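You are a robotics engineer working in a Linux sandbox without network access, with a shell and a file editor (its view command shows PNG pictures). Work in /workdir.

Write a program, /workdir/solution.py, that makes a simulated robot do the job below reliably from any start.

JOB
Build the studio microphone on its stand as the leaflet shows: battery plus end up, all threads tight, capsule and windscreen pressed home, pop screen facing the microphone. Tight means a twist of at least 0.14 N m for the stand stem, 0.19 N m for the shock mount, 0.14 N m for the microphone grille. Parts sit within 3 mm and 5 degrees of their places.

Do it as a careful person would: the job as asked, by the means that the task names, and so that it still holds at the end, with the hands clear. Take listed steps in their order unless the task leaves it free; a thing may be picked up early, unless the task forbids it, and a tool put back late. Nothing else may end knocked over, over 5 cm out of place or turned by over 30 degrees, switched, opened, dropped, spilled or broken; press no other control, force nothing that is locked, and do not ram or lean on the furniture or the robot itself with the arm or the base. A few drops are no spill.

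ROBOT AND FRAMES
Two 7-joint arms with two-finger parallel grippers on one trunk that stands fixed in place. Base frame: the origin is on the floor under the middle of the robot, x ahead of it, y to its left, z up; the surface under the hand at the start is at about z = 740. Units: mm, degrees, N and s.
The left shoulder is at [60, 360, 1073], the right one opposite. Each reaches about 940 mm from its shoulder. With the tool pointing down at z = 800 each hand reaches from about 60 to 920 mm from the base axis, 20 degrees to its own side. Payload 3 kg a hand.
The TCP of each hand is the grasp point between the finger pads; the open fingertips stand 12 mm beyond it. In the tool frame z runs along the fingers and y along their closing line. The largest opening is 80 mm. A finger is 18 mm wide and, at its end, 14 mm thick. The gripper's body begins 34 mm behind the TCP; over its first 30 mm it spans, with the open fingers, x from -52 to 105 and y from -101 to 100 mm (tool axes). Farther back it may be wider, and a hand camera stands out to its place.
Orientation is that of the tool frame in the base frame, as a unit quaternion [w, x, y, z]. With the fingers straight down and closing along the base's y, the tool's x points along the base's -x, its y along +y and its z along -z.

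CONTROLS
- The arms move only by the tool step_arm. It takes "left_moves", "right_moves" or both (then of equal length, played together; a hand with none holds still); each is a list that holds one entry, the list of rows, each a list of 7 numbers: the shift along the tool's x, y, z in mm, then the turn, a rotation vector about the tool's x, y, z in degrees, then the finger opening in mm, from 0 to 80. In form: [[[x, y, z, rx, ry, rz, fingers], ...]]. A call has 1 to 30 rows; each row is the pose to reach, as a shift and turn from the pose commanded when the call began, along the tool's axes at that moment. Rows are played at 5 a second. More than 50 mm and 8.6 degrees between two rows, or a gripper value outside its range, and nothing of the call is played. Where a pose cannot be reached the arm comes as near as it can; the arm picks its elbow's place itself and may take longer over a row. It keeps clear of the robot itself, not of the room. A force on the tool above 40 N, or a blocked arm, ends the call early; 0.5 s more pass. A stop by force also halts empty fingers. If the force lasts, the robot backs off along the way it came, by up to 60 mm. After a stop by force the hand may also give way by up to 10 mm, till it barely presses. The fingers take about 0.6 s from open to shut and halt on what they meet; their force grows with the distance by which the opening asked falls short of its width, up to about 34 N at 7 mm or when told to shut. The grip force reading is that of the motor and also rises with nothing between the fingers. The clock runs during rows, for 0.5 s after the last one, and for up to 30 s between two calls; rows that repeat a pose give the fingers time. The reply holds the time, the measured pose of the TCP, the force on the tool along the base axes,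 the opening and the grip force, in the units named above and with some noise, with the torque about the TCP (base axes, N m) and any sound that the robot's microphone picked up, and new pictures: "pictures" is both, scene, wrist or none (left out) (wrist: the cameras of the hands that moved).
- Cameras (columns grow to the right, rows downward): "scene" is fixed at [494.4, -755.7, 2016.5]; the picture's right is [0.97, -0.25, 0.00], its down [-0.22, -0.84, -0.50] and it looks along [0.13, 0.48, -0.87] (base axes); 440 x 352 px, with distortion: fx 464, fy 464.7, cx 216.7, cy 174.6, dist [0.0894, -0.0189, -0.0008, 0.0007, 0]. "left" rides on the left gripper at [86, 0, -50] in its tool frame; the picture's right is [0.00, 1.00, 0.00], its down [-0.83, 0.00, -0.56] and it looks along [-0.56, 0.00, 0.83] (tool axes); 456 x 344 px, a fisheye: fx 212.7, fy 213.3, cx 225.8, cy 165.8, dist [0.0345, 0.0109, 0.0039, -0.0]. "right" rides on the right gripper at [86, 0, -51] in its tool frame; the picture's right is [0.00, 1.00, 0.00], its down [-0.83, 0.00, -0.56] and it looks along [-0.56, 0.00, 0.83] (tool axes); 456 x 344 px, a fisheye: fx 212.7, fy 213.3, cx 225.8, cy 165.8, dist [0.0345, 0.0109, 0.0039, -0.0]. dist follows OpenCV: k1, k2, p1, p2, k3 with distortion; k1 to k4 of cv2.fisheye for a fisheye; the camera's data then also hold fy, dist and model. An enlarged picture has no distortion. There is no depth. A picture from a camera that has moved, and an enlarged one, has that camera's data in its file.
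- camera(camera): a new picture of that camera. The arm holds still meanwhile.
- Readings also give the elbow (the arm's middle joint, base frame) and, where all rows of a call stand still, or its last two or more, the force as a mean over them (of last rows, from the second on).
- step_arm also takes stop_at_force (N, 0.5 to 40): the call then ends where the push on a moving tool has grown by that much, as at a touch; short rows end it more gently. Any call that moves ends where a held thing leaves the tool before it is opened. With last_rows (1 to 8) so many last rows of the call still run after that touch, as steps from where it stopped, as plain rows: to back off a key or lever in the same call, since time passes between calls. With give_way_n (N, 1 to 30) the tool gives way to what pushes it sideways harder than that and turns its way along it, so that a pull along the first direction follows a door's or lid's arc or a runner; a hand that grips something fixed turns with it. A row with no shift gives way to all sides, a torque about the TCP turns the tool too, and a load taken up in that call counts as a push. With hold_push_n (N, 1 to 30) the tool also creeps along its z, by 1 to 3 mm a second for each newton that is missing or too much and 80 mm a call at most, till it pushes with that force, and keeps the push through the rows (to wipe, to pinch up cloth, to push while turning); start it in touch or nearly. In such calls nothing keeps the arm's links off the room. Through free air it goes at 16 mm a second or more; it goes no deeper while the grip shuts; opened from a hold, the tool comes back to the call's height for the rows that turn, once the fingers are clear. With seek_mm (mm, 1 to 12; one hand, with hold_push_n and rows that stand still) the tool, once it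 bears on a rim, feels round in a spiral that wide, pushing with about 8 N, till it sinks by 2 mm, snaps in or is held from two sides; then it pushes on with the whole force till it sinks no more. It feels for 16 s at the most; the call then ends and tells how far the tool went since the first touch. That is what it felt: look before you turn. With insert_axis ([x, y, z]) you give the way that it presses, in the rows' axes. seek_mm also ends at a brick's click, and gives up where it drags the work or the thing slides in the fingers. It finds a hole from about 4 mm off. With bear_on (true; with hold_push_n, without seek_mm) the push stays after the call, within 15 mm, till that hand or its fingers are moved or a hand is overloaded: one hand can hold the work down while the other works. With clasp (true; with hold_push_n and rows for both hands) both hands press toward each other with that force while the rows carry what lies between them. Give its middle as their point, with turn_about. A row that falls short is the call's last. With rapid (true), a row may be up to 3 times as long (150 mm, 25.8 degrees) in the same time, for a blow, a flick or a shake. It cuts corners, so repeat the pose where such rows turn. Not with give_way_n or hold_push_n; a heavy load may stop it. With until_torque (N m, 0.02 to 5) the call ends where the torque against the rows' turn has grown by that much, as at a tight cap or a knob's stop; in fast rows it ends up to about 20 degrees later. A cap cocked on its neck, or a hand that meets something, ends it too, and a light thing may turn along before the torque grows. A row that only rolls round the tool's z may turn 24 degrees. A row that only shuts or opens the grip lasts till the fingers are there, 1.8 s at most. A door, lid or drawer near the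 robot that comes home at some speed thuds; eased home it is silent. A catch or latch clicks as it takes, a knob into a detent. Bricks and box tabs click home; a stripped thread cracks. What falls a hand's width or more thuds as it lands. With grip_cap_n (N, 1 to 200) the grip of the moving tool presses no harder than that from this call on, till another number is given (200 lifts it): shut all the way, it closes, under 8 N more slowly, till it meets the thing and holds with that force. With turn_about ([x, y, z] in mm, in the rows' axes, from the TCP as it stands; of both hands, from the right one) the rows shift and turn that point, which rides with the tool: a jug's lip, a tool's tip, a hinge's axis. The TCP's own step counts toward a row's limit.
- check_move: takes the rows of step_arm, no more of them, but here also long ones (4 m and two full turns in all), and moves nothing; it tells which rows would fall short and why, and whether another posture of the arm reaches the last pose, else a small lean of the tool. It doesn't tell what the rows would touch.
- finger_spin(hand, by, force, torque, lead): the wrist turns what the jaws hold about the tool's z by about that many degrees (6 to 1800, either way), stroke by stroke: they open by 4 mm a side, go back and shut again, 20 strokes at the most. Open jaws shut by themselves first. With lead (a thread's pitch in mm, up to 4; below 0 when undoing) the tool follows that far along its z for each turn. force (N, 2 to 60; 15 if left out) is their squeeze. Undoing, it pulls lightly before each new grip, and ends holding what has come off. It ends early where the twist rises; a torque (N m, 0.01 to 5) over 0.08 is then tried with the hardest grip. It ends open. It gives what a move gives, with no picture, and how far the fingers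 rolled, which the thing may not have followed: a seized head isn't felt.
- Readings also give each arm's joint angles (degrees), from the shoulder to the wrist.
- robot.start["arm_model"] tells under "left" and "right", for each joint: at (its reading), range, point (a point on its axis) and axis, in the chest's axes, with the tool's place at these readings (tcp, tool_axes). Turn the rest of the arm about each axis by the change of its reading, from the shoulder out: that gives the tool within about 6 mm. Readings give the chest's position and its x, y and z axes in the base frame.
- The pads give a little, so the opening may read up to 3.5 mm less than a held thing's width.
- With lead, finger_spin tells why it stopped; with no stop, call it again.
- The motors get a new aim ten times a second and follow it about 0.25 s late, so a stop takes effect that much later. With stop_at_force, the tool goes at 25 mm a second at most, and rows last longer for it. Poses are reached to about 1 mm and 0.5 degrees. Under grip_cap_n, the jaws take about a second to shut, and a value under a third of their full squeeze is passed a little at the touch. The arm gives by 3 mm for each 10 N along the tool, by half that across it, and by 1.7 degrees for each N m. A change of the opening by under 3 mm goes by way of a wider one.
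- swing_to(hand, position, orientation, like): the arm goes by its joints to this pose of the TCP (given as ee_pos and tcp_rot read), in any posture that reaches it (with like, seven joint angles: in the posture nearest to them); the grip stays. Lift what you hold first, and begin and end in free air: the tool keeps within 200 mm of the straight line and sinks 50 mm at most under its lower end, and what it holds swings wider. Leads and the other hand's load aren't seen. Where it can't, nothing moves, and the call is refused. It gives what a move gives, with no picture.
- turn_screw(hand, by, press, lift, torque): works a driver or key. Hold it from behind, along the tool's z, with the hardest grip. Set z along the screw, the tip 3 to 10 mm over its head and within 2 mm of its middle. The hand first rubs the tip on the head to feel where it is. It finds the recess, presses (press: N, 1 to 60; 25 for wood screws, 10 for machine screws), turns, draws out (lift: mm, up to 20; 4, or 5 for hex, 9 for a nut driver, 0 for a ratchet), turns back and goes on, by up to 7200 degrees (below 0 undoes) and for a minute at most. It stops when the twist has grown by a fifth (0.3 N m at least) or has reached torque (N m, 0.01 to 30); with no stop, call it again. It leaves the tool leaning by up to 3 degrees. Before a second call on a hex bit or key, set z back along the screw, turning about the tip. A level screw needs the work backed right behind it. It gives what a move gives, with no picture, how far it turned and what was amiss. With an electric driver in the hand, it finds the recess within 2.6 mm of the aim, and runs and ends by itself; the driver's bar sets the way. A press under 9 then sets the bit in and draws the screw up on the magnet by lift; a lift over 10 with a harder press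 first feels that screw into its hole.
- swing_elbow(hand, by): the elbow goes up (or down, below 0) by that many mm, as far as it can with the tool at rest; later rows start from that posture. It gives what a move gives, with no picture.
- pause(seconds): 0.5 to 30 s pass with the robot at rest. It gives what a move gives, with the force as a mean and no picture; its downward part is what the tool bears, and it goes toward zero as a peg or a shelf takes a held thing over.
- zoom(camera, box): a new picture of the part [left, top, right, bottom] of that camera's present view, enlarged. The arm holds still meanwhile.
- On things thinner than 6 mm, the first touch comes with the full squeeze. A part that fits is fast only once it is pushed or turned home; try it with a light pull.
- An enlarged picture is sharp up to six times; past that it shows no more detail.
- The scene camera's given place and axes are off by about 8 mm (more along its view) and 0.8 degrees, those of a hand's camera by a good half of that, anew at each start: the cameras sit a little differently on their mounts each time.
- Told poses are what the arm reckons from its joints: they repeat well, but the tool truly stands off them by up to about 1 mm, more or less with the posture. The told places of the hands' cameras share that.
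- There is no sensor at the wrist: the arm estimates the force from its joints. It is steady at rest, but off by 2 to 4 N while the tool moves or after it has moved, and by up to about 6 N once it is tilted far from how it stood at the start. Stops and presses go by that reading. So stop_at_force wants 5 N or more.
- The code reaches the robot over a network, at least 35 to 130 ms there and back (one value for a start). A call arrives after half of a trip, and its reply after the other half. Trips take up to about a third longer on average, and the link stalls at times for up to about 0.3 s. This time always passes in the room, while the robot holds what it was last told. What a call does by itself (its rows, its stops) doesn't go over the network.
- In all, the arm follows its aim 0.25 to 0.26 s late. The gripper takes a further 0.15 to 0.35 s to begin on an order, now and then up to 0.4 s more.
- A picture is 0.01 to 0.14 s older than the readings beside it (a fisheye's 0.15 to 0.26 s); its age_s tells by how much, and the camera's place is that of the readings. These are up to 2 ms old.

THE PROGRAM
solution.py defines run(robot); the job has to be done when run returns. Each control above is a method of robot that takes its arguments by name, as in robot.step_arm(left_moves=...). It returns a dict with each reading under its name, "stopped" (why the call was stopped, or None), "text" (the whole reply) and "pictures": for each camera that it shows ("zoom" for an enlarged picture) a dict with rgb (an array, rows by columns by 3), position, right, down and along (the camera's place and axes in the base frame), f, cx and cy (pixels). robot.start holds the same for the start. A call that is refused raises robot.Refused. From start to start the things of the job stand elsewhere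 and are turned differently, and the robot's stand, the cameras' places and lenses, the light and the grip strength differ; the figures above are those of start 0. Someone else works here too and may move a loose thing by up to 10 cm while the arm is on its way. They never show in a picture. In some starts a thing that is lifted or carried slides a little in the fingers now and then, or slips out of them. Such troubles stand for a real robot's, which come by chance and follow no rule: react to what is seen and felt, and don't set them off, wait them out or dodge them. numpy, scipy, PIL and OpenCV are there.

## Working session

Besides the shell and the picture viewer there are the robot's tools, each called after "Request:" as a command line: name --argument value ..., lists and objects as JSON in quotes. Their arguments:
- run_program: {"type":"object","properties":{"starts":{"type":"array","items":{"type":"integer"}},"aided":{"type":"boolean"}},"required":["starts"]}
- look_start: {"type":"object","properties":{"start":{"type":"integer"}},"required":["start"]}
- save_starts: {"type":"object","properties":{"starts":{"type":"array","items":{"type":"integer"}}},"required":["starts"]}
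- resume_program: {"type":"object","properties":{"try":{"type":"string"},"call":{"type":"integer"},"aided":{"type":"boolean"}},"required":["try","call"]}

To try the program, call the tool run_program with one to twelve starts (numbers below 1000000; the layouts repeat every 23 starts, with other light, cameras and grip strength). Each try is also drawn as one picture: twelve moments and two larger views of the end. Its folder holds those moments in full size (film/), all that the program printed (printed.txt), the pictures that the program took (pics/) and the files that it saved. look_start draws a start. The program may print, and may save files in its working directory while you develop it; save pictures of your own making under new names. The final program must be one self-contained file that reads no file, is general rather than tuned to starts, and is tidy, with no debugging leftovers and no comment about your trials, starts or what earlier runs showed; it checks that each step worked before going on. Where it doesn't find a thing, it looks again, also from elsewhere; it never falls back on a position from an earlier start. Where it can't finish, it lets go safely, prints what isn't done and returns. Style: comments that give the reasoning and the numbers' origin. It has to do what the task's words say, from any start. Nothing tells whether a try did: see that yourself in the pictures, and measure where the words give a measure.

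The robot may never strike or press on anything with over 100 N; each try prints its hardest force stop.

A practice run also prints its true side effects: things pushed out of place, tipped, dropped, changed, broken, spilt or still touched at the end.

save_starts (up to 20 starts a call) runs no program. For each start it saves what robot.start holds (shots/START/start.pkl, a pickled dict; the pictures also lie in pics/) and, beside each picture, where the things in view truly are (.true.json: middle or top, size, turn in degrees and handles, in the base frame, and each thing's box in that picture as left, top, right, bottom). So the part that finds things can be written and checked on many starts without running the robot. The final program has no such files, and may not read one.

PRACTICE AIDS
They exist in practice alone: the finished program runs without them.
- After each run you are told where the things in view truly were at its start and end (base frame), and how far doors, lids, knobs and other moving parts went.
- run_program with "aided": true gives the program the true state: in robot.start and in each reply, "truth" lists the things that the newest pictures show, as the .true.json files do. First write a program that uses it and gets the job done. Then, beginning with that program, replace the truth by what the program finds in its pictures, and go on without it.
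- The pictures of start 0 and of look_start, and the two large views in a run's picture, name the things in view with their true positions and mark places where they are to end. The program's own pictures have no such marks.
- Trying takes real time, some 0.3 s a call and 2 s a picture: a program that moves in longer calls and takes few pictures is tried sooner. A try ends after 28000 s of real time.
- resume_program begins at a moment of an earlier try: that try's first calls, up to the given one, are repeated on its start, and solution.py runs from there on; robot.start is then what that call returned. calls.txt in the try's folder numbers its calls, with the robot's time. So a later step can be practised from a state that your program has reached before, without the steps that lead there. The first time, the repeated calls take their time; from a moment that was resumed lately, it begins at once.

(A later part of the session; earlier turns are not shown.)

```bash
cd /workdir && cat src/d_plan.py
```

```text
# ---------------------------------------------------------------- planning

APPROACH = 50.0         # a hand comes and leaves along its fingers for this far
LIFT = 30.0             # a part is first lifted straight up by this much
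HOVER = 20.0            # a part is first measured this far over its place
# A hold in the part's own frame, with the fingers' opening on the way there.
Grasp = namedtuple("Grasp", "cost width opening tcp axes")
# A hand's pose for a hold. It uses the part's symmetry `turn`, and stays `lift` too high.
Stance = namedtuple("Stance", "cost pose turn lift", defaults=(None, 0, 0))
Plan = namedtuple("Plan", "cost hand grasp pick place")


@functools.cache
def grasps(part, upright):
    """Every way to hold the part with enough of it between the pads and none at the palm.
    One that isn't upright may also be taken anywhere along its length, and from below."""
    found, tilts = [], (0, 10, 18, 26, 34, 42, 48, 56, 65, 90)
    tilts += () if upright else (78, 105, 115, 125, 135, 145, 160, 180)

    def consider(cost, width, tcp, axes):
        local, shapes = (part.own_skin - tcp) @ axes, gripper_shapes(round(width) + 2)
        room = np.array([shape.distance(local).min() for shape in shapes])
        if room[:6].min() > 3 and room[6:].min() > 0:
            found.extend(Grasp(cost + extra, width, round(width) + gap, tcp, axes)
                         for gap, extra in ((14, 0), (8, 12)))

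    for grip in part.grips:
        facing, heights = rot(grip.phase * UP), dict(zip(grip.heights, (0, 2, 4)))
        if grip.band and not upright:
            count = min(5, int(np.ptp(grip.band) / 10))
            heights = dict.fromkeys(np.linspace(grip.band[0] + 5, grip.band[1] - 5, count), 8) | heights
        for height, tilt, side, aside in itertools.product(heights, tilts, (1, -1), (0, 5, 9, 11.5)):
            axes = facing @ attitude(0, side * tilt)
            tcp = height * UP - grip.back * axes[:, 2] - side * aside * facing[:, 0]
            overlap = 0 if aside else 18
            if grip.band:
                # The pads are 18 mm square and reach 12 mm beyond the TCP.
                axis = (np.arange(*grip.band)[:, None] * UP - tcp) @ axes
                overlap = (np.abs(axis[:, ::2] - [0, 3]) < 9).all(1).sum()
            if overlap >= 6 and (tilt % 180 or side > 0) and (30 < tilt < 150 or aside <= 5):
                consider(aside + max(0, 14 - overlap) / 2 + heights[height], grip.width, tcp, axes)
    if not upright and not part.period and 25 < part.height < 60:
        # A short round part that lies can also be taken by its ends, over the axis to find a rim.
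        for side in (90, -90):
            consider(25, part.height, np.array([-max(7, 0.6 * part.radius), 0, part.height / 2]),
                     rot([side, 0, 0]) @ attitude(0, 90))
    return found


@functools.cache
def symmetries(period):
    turns = np.arange(0, 360, period or 5)
    return turns, np.array([rot(turn * UP) for turn in turns])


@functools.cache
def gripper_points(opening):
    return np.vstack([shape.skin(40) for shape in gripper_shapes(opening)])


def over_table(heights, tools, opening):
    """How far hands at these heights and with these axes stay over the table, less a margin."""
    points = gripper_points(opening)
    return heights - TABLE + (tools[..., 2, :] @ points.T - np.where(points[:, 2] > -30, 1, 5)).min(-1)


class Planner:
    """Chooses hands, holds and ways that keep clear of everything."""

    def __init__(self, hands, things, parts):
        self.hands, self.things, self.parts = hands, things, parts
        self.area, self.walls = None, []

    def fence_in(self):
        """What stands beside the kit is not known, so the hands keep within 90 mm of the kit's
        own area, unless they are 160 mm over the table."""
        spread = np.vstack([*(self.area or ()), *(thing.skin()[:, :2] for thing in self.things
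                                                  if thing.pos is not None and thing.tint)])
        self.area = low, high = spread.min(0), spread.max(0)
        self.walls = [Block((low[0], high[1] + 90, 0), (1300, 1200, TABLE + 160)),
                      Block((low[0], -1200, 0), (1300, low[1] - 90, TABLE + 160))]

    def obstacles(self, *but):
        return np.vstack([thing.skin() for thing in self.things
                          if thing not in but and thing.pos is not None])

    def room(self, hand, pose, opening, obstacles):
        """How far the arm at this pose stays from everything, less a margin: 1.5 mm for the
        fingers, whose place is measured, 5 mm for the hand's body, 10 for the arm."""
        axes, balls = attitude(*pose[3:]), hand.balls(pose)
        outline = gripper_points(opening) @ axes.T + pose[:3]
        room = min(over_table(pose[2], axes, opening), (balls[:, 2] - balls[:, 3]).min() - 10 - TABLE)
        if room < 0:
            return room
        room = 40.0
        for wall in self.walls:
            # A wall is only a guess, so it is given a wide berth where that is possible.
            room = min(room, wall.distance(outline).min() / 4,
                       (wall.distance(balls[:, :3]) - balls[:, 3]).min() / 4)
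        local = obstacles[cdist([pose[:3] + axes @ [25, 0, -70]], obstacles)[0] < 170]
        local = (local - pose[:3]) @ axes
        local = local[(np.abs(local - [25, 0, -100]) < [105, 130, 140]).all(1)]
        for shape, margin in zip(gripper_shapes(opening), [5] * 6 + [1.5] * 4):
            room = min(room, shape.distance(local).min(initial=50) - margin)
        return min(room, (cdist(balls[:, :3], obstacles[::7]).min(1) - balls[:, 3]).min() - 10)

    def risk(self, hand, pose, grasp, mate, obstacles):
        """The cost of being close to things at a hold, coming open and leaving shut, or the
        other way round: inf where the arm would touch. Being close to the mate costs nothing."""
        least, shut = np.inf, round(grasp.width)
        for back, up, opening in ((0, 0, grasp.opening), (0, 0, shut), (25, 0, grasp.opening),
                                  (APPROACH, 0, grasp.opening), (0, 25, shut), (0, 60, shut),
                                  (APPROACH, 50, grasp.opening), (0, 110, shut)):
            least = min(least, self.room(hand, backed(pose, back, up), opening, obstacles))
            if least < 0 or self.room(hand, backed(pose, back, up), opening, mate) < 0:
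                return np.inf
        return 25 / (1 + least / 4)

    @staticmethod
    def watch_pose(hand, point):
        """Where a hand looks at a point of the stand from its own side, clear of the other
        hand and 270 mm over the table."""
        yaw, eye_height = -50 * hand.outward, max(point[2] + 130, TABLE + 300)
        tilt = CAMERA_PITCH - 10 - np.degrees(np.arctan2(eye_height - point[2], 380))
        eye = np.array([*(point - 380 * level(yaw))[:2], eye_height])
        return np.array([*(eye - attitude(yaw, tilt) @ CAMERA_AT), yaw, tilt])

    @staticmethod
    def peering_pose(hand, point):
        """Where a hand has its camera straight over a point of the stand."""
        ways = np.array([attitude(yaw, 0) for yaw in range(0, 360, 15)])
        poses = hand.pose_of(point + 140 * UP - ways @ CAMERA_AT, ways)
        return poses[hand.posture(poses)[0].argmin()]

    @staticmethod
    def viewpoints(hand, spot):
        """Three upright poses from which the camera sees a spot on the table from nearby and
        from different sides. Upright, the tool reaches some 780 mm from the shoulder."""
        poses, inward = [], bearing(hand.shoulder - spot)
        for side in (75, 0, -90):
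            way = (spot + 90 * level(inward + side * hand.outward) - hand.shoulder) * [1, 1, 0]
            tcp = np.array([*(hand.shoulder + unit(way) * min(length(way), 770))[:2], TABLE + 130])
            poses.append(hand.pose_of(tcp, attitude(bearing(spot - tcp), 0)))
        return poses

    def stances(self, hand, part, grasp, pos, axes, final=False):
        """The reachable stances for this hold on the part at this place, cheapest first."""
        turns, turned = symmetries(part.period)
        tools, tcps = axes @ turned @ grasp.axes, pos + axes @ turned @ grasp.tcp
        usable = ((np.abs(tools[:, 2, 1]) < 0.1) & (tools[:, 2, 2] < -0.3)
                  & (over_table(tcps[:, 2], tools, grasp.opening) > 0))
        if not usable.any():
            return []
        turns, poses = turns[usable], hand.pose_of(tcps[usable], tools[usable])
        # The hand also has to reach the pose from which it comes down.
        above = poses + [0, 0, part.mouth + HOVER - part.stop if final else LIFT, 0, 0]
        costs, wrists, _, _ = hand.posture(np.vstack([poses, above]))
        costs = costs.reshape(2, -1).max(0)
        if final:
            # Two cameras measure best when they look square to each other, and a camera that
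            # is tipped forward sees only the top of what its hand holds.
            watch = self.watch_pose(hand.other, pos)
            costs += 25 * np.abs(level(poses[:, 3]) @ level(watch[3])) + 90 * (poses[:, 4] < -1)
            costs[length(wrists[:len(poses)] - watch[:3]) < 270] = np.inf
        for pose in hand.troubles:
            costs += 40 * (np.abs(poses - pose) < [60, 60, 100, 30, 6]).all(1)
        return [Stance(costs[i], poses[i], turns[i]) for i in np.argsort(costs) if costs[i] < np.inf]

    def safest(self, hand, part, grasp, stances, limit=np.inf, slide=0):
        """The stance that is cheapest with its risk, if under `limit`; else one without a pose."""
        best = Stance(np.inf)
        around = stances and stances[0].cost < limit and (
            part.mate.skin(), self.obstacles(part, part.mate))
        for cost, pose, turn, _ in stances:
            if cost >= min(limit, best.cost):
                break
            for lift in range(0, slide + 1, 2):
                total = cost + lift / 2 + self.risk(hand, backed(pose, 0, lift), grasp, *around)
                if total < min(limit, best.cost):
                    best = Stance(total, backed(pose, 0, lift), turn, lift)
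                if total < np.inf:
                    break
        return best

    def transfer(self, part, pos, axes, limit=np.inf, final=False, picks=None):
        """The cheapest plan under `limit` that takes the part to this place, or None.
        `picks` keeps what is known of the holds on the part, for further calls."""
        options, best, picks = [], None, {} if picks is None else picks
        for (i, grasp), hand in itertools.product(enumerate(grasps(part, part.lean < 5)), self.hands):
            if (i, hand) not in picks:
                picks[i, hand] = self.stances(hand, part, grasp, part.pos, part.axes)
            places = picks[i, hand] and self.stances(hand, part, grasp, pos, axes, final)
            if places:
                options.append((grasp.cost + picks[i, hand][0].cost + places[0].cost,
                                i, hand, grasp, places))
        for least, i, hand, grasp, places in sorted(options, key=lambda option: option[0]):
            if least >= limit:
                break
            pick = self.safest(hand, part, grasp, picks[i, hand], limit - grasp.cost - places[0].cost)
            if pick.pose is not None:
                place = self.safest(hand, part, grasp, places, limit - grasp.cost - pick.cost,
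                                    part.slide if final else 0)
                if place.pose is not None:
                    limit = grasp.cost + pick.cost + place.cost
                    best = Plan(limit, hand, grasp, pick, place)
            elif limit == np.inf:
                picks[i, hand] = []
        return best

    def direct(self, part, limit=np.inf):
        """The plan that takes the part to its place once the earlier parts are in theirs."""
        earlier = [(p, p.pos, p.axes) for p in self.parts[:self.parts.index(part)]]
        for other, _, _ in earlier:
            other.put(*other.place(other.seat))
        plan = self.transfer(part, *part.place(part.stop), limit, final=True)
        for other, pos, axes in earlier:
            other.pos, other.axes = pos, axes
        return plan

    def rests(self, part, leans):
        """Poses of the part at these leans on the table, well away from other things and near
        both arms: a list for each spot, the best spot first."""
        # Only where the kit has stood is there surely a table.
        low, high = self.area
        spots = grid(np.arange(low[0] + 25, high[0], 15), np.arange(low[1], high[1], 15), [TABLE])
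        free = cKDTree(self.obstacles(part)[:, :2]).query(spots[:, :2])[0]
        near = np.sort([length((spots - hand.shoulder)[:, :2]) for hand in self.hands], axis=0)
        merit = np.minimum(free, 100) - np.maximum(near[1] - 740, 0) / 4 - np.abs(near[0] - 620) / 8
        merit[free < part.size + 15] = -np.inf
        found = []
        while len(found) < 8 and merit.max() > -np.inf:
            spot = spots[merit.argmax()]
            merit[length(spots - spot) < 70] = -np.inf
            # A lying part is best picked up with its foot away from the arm.
            facings = [rot((bearing(spot - hand.shoulder) + 180) * UP) for hand in self.hands]
            found.append([(spot + facing @ offset, facing @ tipped)
                          for offset, tipped in map(part.rest, leans)
                          for facing in (facings if abs(tipped[2, 2]) < 0.99 else [np.eye(3)])])
        return found

    def detour(self, part, limit):
        """A plan that only moves the part to a spot from where it can be taken better, if both
        moves together cost less than `limit`. Returns it with the part's pose there."""
        now, best, picks = (part.pos, part.axes), None, {}
        if limit < 60 or not self.transfer(part, *now, limit, picks=picks):
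            return None
        for rests in self.rests(part, [lean for lean in part.leans if lean < 100 and lean != 43]):
            for rest in rests:
                first = self.transfer(part, *rest, limit - 30, picks=picks)
                if first:
                    part.put(*rest)
                    second = self.direct(part, limit - first.cost)
                    part.put(*now)
                    if second:
                        limit, best = first.cost + second.cost, (first, rest)
            if best and limit < 250:
                break
        if best or limit < np.inf or part.lean < 100:
            return best
        # Close to the table a hand can't turn a part by 90 degrees. One that is upside down is
        # let go at a slant, to fall on its side, or else first moved to where that can be done.
        for lean in (105, 120, part.lean):
            for rest in itertools.chain(*self.rests(part, [lean])):
                if first := self.transfer(part, *rest, picks=picks):
                    return first, rest
        return None

    def in_the_way(self, part):
        """The loose part nearby without which this one could be taken, or None."""
        later = [other for other in self.parts[self.parts.index(part) + 1:]
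                 if other.pos is not None and length(other.pos - part.pos) < 200]
        for other in sorted(later, key=lambda other: length(other.pos - part.pos)):
            was, other.pos = other.pos, None
            free = self.direct(part) or self.detour(part, np.inf)
            other.pos = was
            if free and self.detour(other, np.inf):
                return other
        return None

    def skyline(self, but, berth):
        """How high things reach over each square of 10 mm, the loose ones `berth` squares wider."""
        tops = np.full((140, 240), TABLE, np.float32)
        for points, wider in [*((thing.skin(), berth if thing.tint else 3) for thing in self.things
                                if thing.pos is not None and thing is not but),
                              *((wall.skin(10), 0) for wall in self.walls)]:
            layer = np.zeros_like(tops)
            np.maximum.at(layer, self.squares(points), points[:, 2])
            disc = cv2.getStructuringElement(cv2.MORPH_ELLIPSE, (2 * wider + 3,) * 2)
            tops = np.maximum(tops, cv2.dilate(layer, disc))
        return tops

    @staticmethod
    def squares(points):
        return tuple(np.clip(points[:, :2] // 10 + [0, 120], 0, [139, 239]).astype(int).T)

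    def route(self, hand, goal):
        """Poses that go up, across and down until they are over the goal, 20 mm over everything.

        An empty hand allows for things having been moved by 100 mm, if it can reach that high.
        A load is kept as low as it can be, so that it doesn't fall far if it slips."""
        way = goal - hand.pose
        line = np.linspace(hand.pose, goal, int(max(length(way[:2]) / 30, length(way[3:]) / 7)) + 2)
        points = gripper_points(round(hand.width))
        if hand.held:
            load = thin(hand.held.own_skin, 150) @ hand.held_axes.T + hand.held_at
            points = np.vstack([points, load])
        underside = unit(grid([-1, 0, 1], [-1, 0, 1], [-0.6]))
        arms = [np.vstack([points @ attitude(*pose[3:]).T + pose[:3],
                           *(ball[:3] + ball[3] * underside for ball in hand.balls(pose))])
                for pose in line]
        for berth in (1,) if hand.held else (10, 5, 1):
            tops, path = self.skyline(hand.held, berth), line.copy()
            needed = line[:, 2] + [20 + (tops[self.squares(arm)] - arm[:, 2]).max() for arm in arms]
            if not hand.held:
                needed = np.maximum(needed + berth, line[:, 2])
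            needed = np.r_[max(needed[0], hand.pos[2]), needed, max(needed[-1], goal[2])]
            # One rise and one descent, each a step early or late, since the arm cuts corners.
            path[:, 2] = np.minimum(np.maximum.accumulate(needed)[2:],
                                    np.maximum.accumulate(needed[::-1])[::-1][:-2])
            if (length(hand.posture(path)[1] - hand.shoulder) < UPPER_ARM + FOREARM).all():
                break
        return path

    def stroke(self, hand, part):
        """The longest free turn of an upright hand round the part: its first and last yaw."""
        tcp, obstacles = part.point(part.thread.height), self.obstacles(part)
        opening, best, run = round(part.grips[0].width) + 12, [], []
        for yaw in bearing(tcp - hand.shoulder) + np.arange(96, -97, -6):
            pose = np.array([*tcp, yaw, 0])
            free = hand.posture(pose[None])[0][0] < np.inf and self.room(
                hand, backed(pose, 0, part.seat - part.level), opening, obstacles) > 3
            run = run + [yaw] if free else []
            best = max(best, run, key=len)
        if len(best) < 6:
            raise Setback(f"there is no room to turn the {part.name}")
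        return best[0], best[-1]

    def from_the_side(self, hands, part, height, turns, tilts):
        """The hand and the nearly level pose, camera down, that take a part in the middle of the
        stand. `turns` are the angles from straight ahead, towards the hand's own side."""
        obstacles, opening, options = self.obstacles(part), round(part.grips[0].width) + 20, []
        for hand, turn, tilt, short in itertools.product(hands, turns, tilts, (3, 5, 7)):
            yaw = wrap(part.yaw, 90) - hand.outward * turn
            pose = np.array([*(part.point(height) - short * level(yaw)), yaw, tilt])
            room = min(self.room(hand, backed(pose, back, up), opening, obstacles)
                       for back, up in ((0, 0), (40, 0), (80, 0), (80, 50)))
            if room > 0:
                options.append((hand.posture(pose[None])[0][0] + abs(turn - 75) / 3 + 3 * short
                                + 25 / (1 + room / 4), hand, pose))
        cost, *best = min(options, key=lambda option: option[0], default=(np.inf,))
        if cost == np.inf:
            raise Setback(f"no hand can take the {part.name} from the side")
        return best
```

```bash
cd /workdir && sed -n 1,300p src/e_job.py
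```

```text
# ---------------------------------------------------------------- the job

# The support at which a thing counts as found, or as being where it is expected. Bare table
# gives under 0.3, and a shiny part in the hand's shadow not much over 0.45.
SEEN, THERE = 0.45, 0.35
MARGIN = 0.15           # on a thread's twist, whose readings scatter by 0.08 N m
TRIES = 6               # for each step


class Job:
    def __init__(self, robot):
        self.robot = robot
        self.hands = left, right = Hand(robot, "left"), Hand(robot, "right")
        left.other, right.other = right, left
        self.base, self.stand, self.leaflet, self.parts = make_kit()
        self.things = [self.base, self.stand, self.leaflet, *self.parts]
        self.planner = Planner(self.hands, self.things, self.parts)
        self.stack = [self.base]        # what is put together
        self.under_way = self.grasp = None      # the part last taken to the stand; the last hold
        self.surveys, self.in_doubt, self.doubted = 0, True, set()

    # ---- getting about

    def nearest_hand(self, point):
        return min(self.hands, key=lambda hand: length(point - hand.shoulder))

    def travel(self, hand, goal, within=3):
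        hand.go(*self.planner.route(hand, goal), goal, within=within)

    def park(self, hand):
        """Takes the hand to its own side, where the other arm can't meet it."""
        home = np.array([400, 540 * hand.outward, 1080, 0, 0])
        if length(hand.pose - home) > 7:
            self.travel(hand, home)
            hand.straighten()

    def approach(self, hand, goal):
        """Goes to a pose among the things, after a look from above that none has been moved."""
        path = self.planner.route(hand, goal)
        if path[-1, 2] > goal[2] + 30:
            hand.go(*path, within=20)
            path, view = [], hand.zoom(goal[:3] - 30 * UP, 200)
            for thing in (self.base, self.stand, *self.parts):
                if thing not in (*self.stack[1:], *self.doubted, hand.held) and thing.pos is not None:
                    self.check_unmoved(view, thing)
        hand.go(*path, goal)

    def check_unmoved(self, view, thing):
        if len(view.visible_edges([thing], self.things)[0]) > 0.6 * len(thing.edges(view.eye)[0]):
            was = thing.pos, thing.axes
            support = confirm([view], thing, self.things)
            thing.put(*was)
            if support < 0.3:
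                self.doubted.add(thing)
                raise Setback(f"the {thing.name} is not where it was")

    def withdraw(self):
        """Gets both hands out from among the things, with nothing left in them."""
        for hand in sorted(self.hands, key=lambda hand: (bool(hand.held), hand.pose[4])):
            if hand.held:
                self.put_aside(hand)
            elif hand.pos[2] < 1040 and self.surveys:
                hand.fingers(hand.width + 12)
                hand.move(backed(hand.pose, 60), step=15)
            self.park(hand)

    # ---- finding things

    def survey(self):
        """Finds everything on the table. Each survey looks from other places than the last."""
        x, aside = ((560, 0), (620, -70), (530, 60))[self.surveys % 3]
        views, far_views = [], []
        for hand in self.hands:
            for y in hand.outward * (np.array([540, 360, 180, 0]) + aside):
                hand.go(np.array([x, y, 1100, 0, 0]), within=5)
                views.append(hand.zoom(np.array([x + 140, y, TABLE]), 250))
                if self.leaflet.pos is None and abs(y) < 430:
                    far_views.append(hand.zoom(np.array([1000, y, TABLE + 90]), 350))
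            table = grid(np.arange(600, 900, 10), y + np.arange(-150, 150, 10), [TABLE])
            hand.table_tint = np.median(sample(views[-1].tints, views[-1].pixels(table)), 0)[:3]
            self.park(hand)
        self.surveys += 1
        self.find_base(views)
        if far_views:
            self.find_leaflet(far_views)
        loose = [thing for thing in (self.stand, *self.parts) if thing not in self.stack]
        for thing in loose:
            if thing is self.under_way or (thing.pos is not None
                                           and confirm(views, thing, self.things) < SEEN):
                thing.lose()
        # The post and the pop screen come first, since they hide much of what is behind them.
        lost = sorted((thing for thing in loose if thing.pos is None),
                      key=lambda thing: thing not in (self.stand, *self.parts[-2:]))
        unsure = []
        for thing in lost:
            if not self.on_holder(views, thing):
                self.find(views, thing)
                if thing in self.parts and (thing.pos is None or self.surveys > 1):
                    unsure.append(thing)
        if self.planner.area is None:
            self.planner.fence_in()
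        # From up here the ways in which a part may have fallen look much alike.
        for part, spots in [(part, self.likely_spots(views, part)) for part in unsure]:
            any(self.inspect(part, spot) for spot in spots)
        for thing in lost:
            thing.last_seen = None
        self.planner.fence_in()

    def find_base(self, views):
        if self.base.pos is None or confirm(views, self.base, self.things) < SEEN:
            for thing in self.stack:
                thing.pos = None
            self.find(views, self.base)
        if self.base.pos is None:
            raise Setback("the base is not to be seen")
        for hand in self.hands:
            if not hand.mount.any():
                self.calibrate(hand)
        self.restack()

    def restack(self):
        self.base.pos[2] = TABLE
        for part in self.stack[1:]:
            part.put(*part.place(part.seat))

    def calibrate(self, hand):
        """Finds how the camera sits on the hand, from pictures of the base taken all round."""
        way, views = (self.base.pos - hand.shoulder) * [1, 1, 0], []
        for short, yaw, tilt in ((130, 0, 25), (60, 0, 0), (60, -80, 0), (60, -160, 0)):
            x, y, _ = hand.shoulder + unit(way) * min(length(way) - short, 780)
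            hand.go(np.array([x, y, TABLE + 195, bearing(way) + yaw * hand.outward, tilt]), within=5)
            views.append(hand.zoom(self.base.point(15), 100))
            register(views[-1], [self.base], [], 7)
        support, = settle(views, [Slack([self.base], (5, 5, 0), (0, 0, 1))], [], [0.3] * 4, hand,
                          (1.5, 1.2, 0.7, 0.4, 0.3))
        if support < SEEN:
            hand.mount = np.zeros(6)
            raise Setback("the base is not where it was")
        self.park(hand)

    def find_leaflet(self, views):
        """It stands somewhere behind the kit, and matters only as an obstacle."""
        leaflet, fits = self.leaflet, []
        for y in self.base.pos[1] + np.arange(-300, 301, 100):
            leaflet.put([self.base.pos[0] + 210, y, TABLE], rot([0, LEAFLET_LEAN, 0]))
            for doubt in (40, 10):
                sweep(views, Slack([leaflet], (doubt, doubt, 0), (0, 0, doubt / 6)), [])
            support, = settle(views, [Slack([leaflet], (3, 3, 0), (0, 0, 1))], [], reaches=(8, 5))
            fits.append((support, leaflet.pos, leaflet.axes))
        leaflet.put(*max(fits, key=lambda fit: fit[0])[1:])

    def spots(self, thing, near=None, within=220):
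        """Where a thing may rest: on the table, the parts stand or the base. One that got lost
        is looked for near where it was, since it is moved by 100 mm at most and rolls little more."""
        spacing = max(4, thing.size / 12)
        spots = grid(np.arange(510, 1000, spacing), np.arange(-640, 640, spacing), [TABLE])
        near = thing.last_seen if near is None else near
        if near is not None:
            spots = spots[length((spots - near)[:, :2]) < within]
        for plate, top in ((self.stand, 9), (self.base, 16)):
            if plate is not thing and plate.pos is not None:
                spots[plate.distance(spots + 5 * UP) < 0, 2] += top
        return spots

    def on_holder(self, views, thing):
        """Whether the post or the pop screen is where the parts stand holds it."""
        holder = dict(zip(self.parts[-2:], (HOLDER, PEG))).get(thing)
        if holder is None or self.stand.pos is None:
            return False
        thing.put(self.stand.pos + self.stand.axes @ holder, self.stand.axes)
        return confirm(views, thing, self.things, 1.0, 1.0) > 0.4

    def find(self, views, thing):
        """Looks for a thing that stands upright."""
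        support, *pose = search(views, thing, self.things, self.spots(thing), 0)
        if support > SEEN:
            thing.put(*pose)

    def likely_spots(self, views, part):
        """Where a part seems to be, resting in any way, the likeliest spot first."""
        standing, spots = (part.pos, part.axes), []
        # A long one may lie with an end on the base or the parts stand.
        leans = [lean for lean in part.leans if lean] + ([75, 105] if part.size > 55 else [])
        fits = [search(views, part, self.things, self.spots(part), lean, 0.2) for lean in leans]
        if standing[0] is not None:
            part.put(*standing)
            fits.append((confirm(views, part, self.things), *standing))
        fits = sorted((fit for fit in fits if fit[0] > 0.25), key=lambda fit: -fit[0])
        for _, *pose in fits:
            part.put(*pose)
            if all(length(part.middle - spot) > 40 for spot in spots):
                spots.append(part.middle)
        if fits:
            part.put(*fits[0][1:])
        if part.last_seen is not None:
            spots.append(np.array([*part.last_seen[:2], TABLE]))
        return spots

    def inspect(self, part, spot):
        """Finds from nearby how a part rests at about this spot. Returns whether it is there."""
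        hand, views = self.nearest_hand(spot), []
        self.park(hand.other)
        hand.fingers(80)
        for pose in self.planner.viewpoints(hand, spot):
            hand.go(*self.planner.route(hand, pose), within=20)
            views.append(hand.zoom(spot, part.size + 45))
        spots, fits = self.spots(part, spot, 50), [(SEEN, None, np.eye(3))]
        # Failing the usual ways, it may be propped up on something.
        for lean in dict.fromkeys((0, *part.leans, 75, 105, 60, 120, 15, 30, 45, 135, 150, 165)):
            usual = lean in part.leans and part.fallen
            if usual or max(fit[0] for fit in fits) < 0.7:
                fits.append(search(views, part, self.things, spots, lean))
        _, part.pos, part.axes = max(fits, key=lambda fit: fit[0])
        part.fallen = part.pos is None or part.lean > 5
        return part.pos is not None

    # ---- carrying

    def pick(self, part, plan):
        hand, self.grasp = plan.hand, plan.grasp
        self.park(hand.other)
        hand.fingers(plan.grasp.opening)
        self.approach(hand, backed(plan.pick.pose, APPROACH))
        view = hand.zoom(part.middle, part.size + 12)
        if confirm([view], part, self.things, 2.5) < THERE:
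            part.lose()
            raise Setback(f"the {part.name} is not where it was")
        axes = part.axes @ rot(plan.pick.turn * UP)
        pose = hand.pose_of(part.pos + axes @ plan.grasp.tcp, axes @ plan.grasp.axes)
        hand.slide_in(pose, APPROACH - 10)
        hand.close(plan.grasp.width, part.squeeze)
        # The pads draw the part's axis to the middle between them, and square it up.
        axes, across = hand.axes @ plan.grasp.axes.T, hand.axes[:, 1]
        taken = part.point(plan.grasp.tcp[2]) + axes[:, :2] @ plan.grasp.tcp[:2]
        part.put(taken - (taken - hand.pos) @ across * across - axes @ plan.grasp.tcp, axes)
        hand.hold(part)
        hand.go(backed(pose, 0, LIFT), step=10, within=3)
        slide = self.slide(hand)
        if slide > 12:
            # It has fallen back, and only its very end is still between the pads.
            hand.troubles.append(pose)
            hand.move(pose, step=2, stop_at_force=7)
            self.let_go(hand)
            part.lose()
            raise Setback(f"the {part.name} has slid down in the fingers")
        if slide > 3:
            hand.go(backed(hand.pose, 0, slide), step=10, within=3)

    def slide(self, hand):
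        """How far the held part has plainly slid down since the fingers shut on it."""
        part = hand.held
        views = [hand.zoom(hand.pos - 10 * UP, min(part.size, 40) + 25)]
        supports = []
        for doubt in (0.5, LIFT / 2.2):
            hand.read(hand.reply)
            slack = Slack([part], (0.5, 0.5, doubt))
            sweep(views, slack, self.things)
            supports += [*settle(views, [slack], self.things)]
        hand.read(hand.reply)
        return -slack.change[2] if supports[1] > supports[0] + 0.08 else 0

    def let_go(self, hand):
        hand.held.last_seen, hand.held = hand.held.middle, None
        hand.fingers(self.grasp.opening)
        hand.go(backed(hand.pose, APPROACH), step=15, within=3)

    def set_down(self, hand, pose, rest):
        part = hand.held
        self.approach(hand, backed(pose, 0, LIFT))
        hand.move(backed(pose, 0, -3), step=1.5, stop_at_force=7)
        self.let_go(hand)
        part.put(*rest)
        part.fallen = part.lean > 5
        if part.fallen and not self.inspect(part, part.middle):
            raise Setback(f"the {part.name} has rolled away")

    def put_aside(self, hand):
        part = hand.held
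        for rest in itertools.chain(*self.planner.rests(part, (0, 90)),
                                    *self.planner.rests(part, (105, 75, 180, 120, 60))):
            stances = self.planner.stances(hand, part, self.grasp, *rest)
            pose = self.planner.safest(hand, part, self.grasp, stances).pose
            if pose is not None:
                return self.set_down(hand, pose, rest)
        raise Setback(f"there is no room to put the {part.name} down")

    def make_handy(self, part, limit):
        """Moves the part to a better spot, if that is worth it. Returns whether it did."""
        detour = part.pos is not None and self.planner.detour(part, limit)
        if detour:
            plan, rest = detour
            self.pick(part, plan)
            self.set_down(plan.hand, plan.place.pose, rest)
        return bool(detour)

    # ---- fitting

    def look_at_stack(self, hands, focus, radius):
        """A picture from each hand. The stack's place is then known as the first hand reckons,
        and the other view is shifted to agree."""
```

```bash
cd /workdir && sed -n 300,580p src/e_job.py
```

```text
        and the other view is shifted to agree."""
        views = [hand.zoom(focus, radius) for hand in hands]
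        sweep(views[:1], Slack(self.stack, (2, 2, 0.4)), self.things)
        for view in views[1:]:
            register(view, self.stack, self.things)
        return views

    def align(self, hand, part, gap):
        """Measures the held part against its mate, and brings it `gap` over the mouth."""
        focus = (part.place(part.mouth)[0] + part.point(min(part.height, 40))) / 2
        views = self.look_at_stack((hand, hand.other), focus, max(45, part.radius + 25))
        frame = rot(hand.pose[3] * UP)
        # A part that slides in the fingers goes down, and may swing about the closing line.
        # That is looked for only from high up, where the mate's edges can't be taken for its own.
        slid = Slack([part], (2, 0, 7), (0, 3, 0), frame, hand.pos)
        if part.level > part.mouth + HOVER / 2:
            sweep(views, slid, self.things)
        if np.abs(slid.change).max() < 2.5:
            # The pads have centred it along the closing line, but not across that line.
            slid.undo()
            sweep(views, Slack([part], (1.6, 0.55, 0.8), axes=frame), self.things)
        held = Slack([part], (1, 0.5, 1), (0.4, 2 if slid.change.any() else 0.5, 0), frame, hand.pos)
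        mate = Slack([part.mate], (0.7, 0.7, 0.5), (0, 0, 0.5 if part.mate.period else 0))
        supports = settle(views, [held, mate], self.things, [0, 1], reaches=(1.5, 1, 0.6, 0.4, 0.3))
        if supports.min() < THERE:
            hand.read(hand.reply)
            raise Setback(f"the {part.name} or its place is not where it should be")
        hand.hold(part)
        pose = hand.pose_of(hand.pos, rot((part.yaw - part.skew) * UP) @ hand.held_axes.T)
        pose[:3] = part.place(part.mouth + gap)[0] - attitude(*pose[3:]) @ hand.held_at
        hand.go(pose, step=6)

    def fit(self, part, plan):
        """Carries the part to its mate, pushes it on and lets it go."""
        hand, release = plan.hand, part.stop + plan.place.lift
        self.pick(part, plan)
        self.approach(hand, backed(plan.place.pose, 0, part.mouth + HOVER - release))
        self.under_way = part
        self.travel(hand.other, self.planner.watch_pose(hand.other, part.place(part.mouth)[0]))
        for _ in range(4):
            self.align(hand, part, 4)
            self.align(hand, part, 1.5)
            # The arm gives by 3 mm for 10 N, so going 5 mm past the stop builds up the push.
            depth, hand.snapped = part.level - release + (0 if plan.place.lift else 5), False
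            hand.move(backed(hand.pose, 0, -depth), step=2, rest=1, stop_at_force=12)
            if part.level < release + 3 and part.snaps and not hand.snapped:
                hand.move(backed(hand.pose, 0, -8), step=2, rest=1, stop_at_force=20)
            if part.level < release + 2.5:
                return self.let_go(hand)
            hand.go(backed(hand.pose, 0, part.mouth + HOVER - part.level), step=5, within=3)
        raise Setback(f"the {part.name} doesn't go on")

    def find_on_mate(self, hands, part):
        """Measures how far down on its mate the part is; its pos is None if it isn't there."""
        part.put(*part.place(part.stop))
        views = self.look_at_stack(hands, part.middle, part.size + 25)
        # The battery ends 9 mm down its bore. From the side it shows only if it sticks out.
        sinks = part.name == "battery"
        lowest = part.mouth + 7 - part.height if sinks else part.seat
        fits = [(0.6 if sinks else SEEN, None, np.eye(3))]
        for height in np.arange(lowest, part.mouth + 3, 5):
            part.put(*part.place(height))
            slack = Slack([part], (0.4, 0.4, 1.2), (0, 0, 4 if part.period else 0))
            sweep(views, slack, self.things)
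            support, = settle(views, [slack], self.things)
            fits.append((support, part.pos, part.axes))
        _, part.pos, part.axes = max(fits, key=lambda fit: fit[0])
        if sinks and part.pos is None and self.in_bore(part):
            part.put(*part.place(part.seat))

    def watch(self, part):
        """Looks from both sides whether the part is on its mate."""
        for hand in sorted(self.hands, key=lambda hand: abs(hand.pos[1] - self.base.pos[1])):
            self.travel(hand, self.planner.watch_pose(hand, part.place(part.mouth)[0]))
        self.find_on_mate(self.hands, part)

    def in_bore(self, battery):
        """Looks straight down the body's bore for two signs of the battery's plus end: the
        outline of its nub, and a cap nearly as bright as the neck's rim. An empty bore has
        under 0.4 of either."""
        nub = Thing("nub", [Lathe([(0, 0), (2.4, 0), (2.4, 1.4), (0, 1.4)])])
        cap = battery.seat + battery.height - nub.height
        hand, ring = self.nearest_hand(battery.mate.pos), level(np.arange(0, 360, 10))
        self.park(hand.other)
        self.travel(hand, self.planner.peering_pose(hand, battery.place(cap)[0]))
        view, = self.look_at_stack([hand], battery.place(cap)[0], 35)
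        nub.put(*battery.place(cap))
        slack = Slack([nub], (0.8, 0.8, 0))
        sweep([view], slack, [])
        outline, = settle([view], [slack], [])
        inside, rim = (sample(view.tints, view.pixels(battery.place(height)[0] + r * ring))[:, 0]
                       for height, r in ((cap, 5), (battery.mouth, 10)))
        return outline + np.exp(np.mean(inside - rim)) > 0.95

    def add(self, part):
        """One of the leaflet's steps."""
        if part is self.under_way or part.pos is None:
            # An earlier try may have left it on the stand, or dropped it there.
            elsewhere = part.pos, part.axes
            self.watch(part)
            if part.pos is None:
                part.pos, part.axes = elsewhere
        for _ in range(3):
            if part.pos is None:
                raise Setback(f"the {part.name} is not to be seen")
            if part.is_on():
                return self.screw(part) if part.thread else None
            plan = self.plan_for(part)
            self.fit(part, plan)
            self.find_on_mate((plan.hand, plan.hand.other), part)
        raise Setback(f"the {part.name} doesn't stay in its place")

    def plan_for(self, part):
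        """The plan that puts the part in its place. Where it rests awkwardly, it is first moved
        to a better spot or turned over, or else what is in the way is moved."""
        for moves in range(5):
            plan = self.planner.direct(part)
            if not (plan and moves) and self.make_handy(part, plan.cost - 70 if plan else np.inf):
                continue
            if plan:
                return plan
            other = self.planner.in_the_way(part)
            if not other or not self.make_handy(other, np.inf):
                break
        raise Setback(f"no hand can take the {part.name} where it is")

    # ---- threads

    def take_from_the_side(self, hand, pose, part, squeeze):
        was = part.pos
        self.park(hand.other)
        hand.fingers(part.grips[0].width + 20)
        self.travel(hand, backed(pose, 80))
        views = self.look_at_stack([hand], pose[:3] - 20 * UP, 60)
        if settle(views, [Slack(self.stack, (1, 1, 0.3))], self.things)[0] < THERE:
            raise Setback("the stand is not where it was")
        hand.slide_in(pose + [*(part.pos - was), 0, 0], 60)
        hand.close(part.grips[0].width, squeeze)

    @staticmethod
    def leave_to_the_side(hand):
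        hand.fingers(hand.width + 20)
        hand.go(backed(hand.pose, 80), step=15)

    def square_up(self, cube):
        """The cube sits loose, and rattles round by a few degrees while the body is worked on."""
        self.watch(cube)
        if cube.pos is None:
            raise Setback("the name cube is not to be seen")
        if abs(cube.skew) > 3:
            hand, pose = self.planner.from_the_side(self.hands, cube, 18, (0, 90), (75, 80, 85))
            self.take_from_the_side(hand, pose, cube, 15)
            turned = cube.pos + rot(-cube.skew * UP) @ (hand.pos - cube.pos)
            hand.move(np.array([*turned, hand.pose[3] - cube.skew, hand.pose[4]]), rest=2)
            self.leave_to_the_side(hand)
            self.watch(cube)
            if cube.pos is None or not cube.is_on():
                raise Setback("the name cube is not square")

    def screw(self, part):
        """Turns the part down its thread and tightens it."""
        hand, spins = self.nearest_hand(part.pos), part.mate.name == "body"
        if spins:
            # The body would turn in its cup. It is held between the name cube and the ring.
            hold = self.planner.from_the_side([hand.other], part.mate, 79.5, range(10, 150, 5), [90])
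            self.take_from_the_side(*hold, part.mate, part.mate.squeeze)
        else:
            self.park(hand.other)
        first, last = self.planner.stroke(hand, part)
        hand.fingers(part.grips[0].width + 12)
        self.travel(hand, np.array([*part.point(part.thread.height + 36), (first + last) / 2, 0]), 8)
        self.find_on_mate([hand], part)
        if part.pos is None or not part.is_on():
            raise Setback(f"the {part.name} is not on its thread")
        hand.slide_in(np.array([*part.point(part.thread.height), (first + last) / 2, 0]), 30)
        self.run_down(hand, part, first, last)
        hand.go(backed(hand.pose, APPROACH), step=15, within=10)
        if not spins:
            # The loose base may have turned along by a few degrees.
            self.find_base([hand.zoom(self.base.point(15), 100)])
        self.find_on_mate([hand], part)
        if part.pos is None or abs(part.level - part.seat) > 2.5:
            raise Setback(f"the {part.name} is stiff, but not down on its seat")
        if spins:
            self.park(hand)
            self.leave_to_the_side(hand.other)

    def run_down(self, hand, part, first, last):
        """Turns in strokes between two yaws. A rise of the twist ends a stroke, but that may be
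        the reading's noise, and the stop takes the hand back a little: `tighten` settles it."""
        width, (_, pitch, _, squeeze) = part.grips[0].width, part.thread
        turned, idle, firm = 0, [hand.twist], 1.6 * squeeze
        # Each thread takes three turns; the rest allows for slipping pads.
        while turned < 6 * 360:
            hand.roll_to(first, 24)
            idle.append(hand.twist)
            hand.close(width, squeeze)
            stiff = hand.roll_to(last, 24 if turned < 2 * 360 else 12, pitch, until_torque=0.3)
            turned += max(first - hand.pose[3], 60)
            hand.fingers(width + 12)
            idle.append(hand.twist)
            if stiff or turned > 3 * 360:
                hand.roll_to(max((first + last) / 2, min(first, last + 60)), 24)
                idle.append(hand.twist)
                hand.close(width, firm)
                twist = self.tighten(hand, part, np.mean(idle))
                hand.fingers(width + 12)
                if twist > part.thread.twist + MARGIN:
                    return
                # Where the twist rose and then stayed, the pads were slipping.
                firm *= 1.25 if twist > 0.2 else 1
        raise Setback(f"the {part.name} doesn't tighten")

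    @staticmethod
    def tighten(hand, part, idle):
        """Turns on in small steps till the twist is well over what the job asks, or is plainly
        not rising. Returns its highest mean over three readings. The pads slip before the
        loose base turns along, at 0.7 N m."""
        twists, highest = [0, 0], 0
        for count in range(30):
            hand.step([(0, 0, 0, 0, 0, 2 if twists[-1] < 0.2 else 1)])
            twists.append(hand.twist - idle)
            highest = max(highest, np.mean(twists[-3:]))
            if highest > part.thread.twist + MARGIN or (count > 8 and np.mean(twists[-5:]) < 0.12):
                break
        return highest

    # ---- the whole

    def persist(self, step, *arguments):
        """Does a step. After a setback the hands draw back, look round and try again."""
        for tries_left in reversed(range(TRIES)):
            try:
                if self.in_doubt:
                    self.withdraw()
                    self.survey()
                    self.in_doubt = False
                return step(*arguments)
            except (Setback, self.robot.Refused) as setback:
                print("setback:", setback)
                self.in_doubt = True
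                if not tries_left:
                    raise

    def take_stock(self):
        """Returns the parts that the growing stand would put out of reach."""
        missing = [part.name for part in self.parts if part.pos is None]
        if missing and self.surveys < 3:
            raise Setback("not found: " + ", ".join(missing))
        return [part for part in self.parts if part.pos is not None and not self.planner.direct(part)]

    def build(self):
        awkward = self.persist(self.take_stock)
        for part in self.parts:
            awkward = [other for other in awkward
                       if other is not part and not self.persist(self.make_handy, other, np.inf)]
            self.persist(self.add, part)
            self.stack.append(part)
            self.restack()
            print("in place:", part.name)
        self.persist(self.square_up, self.parts[3])
        for hand in self.hands:
            self.persist(self.park, hand)


def run(robot):
    job = Job(robot)
    try:
        job.build()
    except (Setback, robot.Refused):
        with contextlib.suppress(Setback, robot.Refused):
            job.withdraw()
        print("not done:", ", ".join(part.name for part in job.parts if part not in job.stack))
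```

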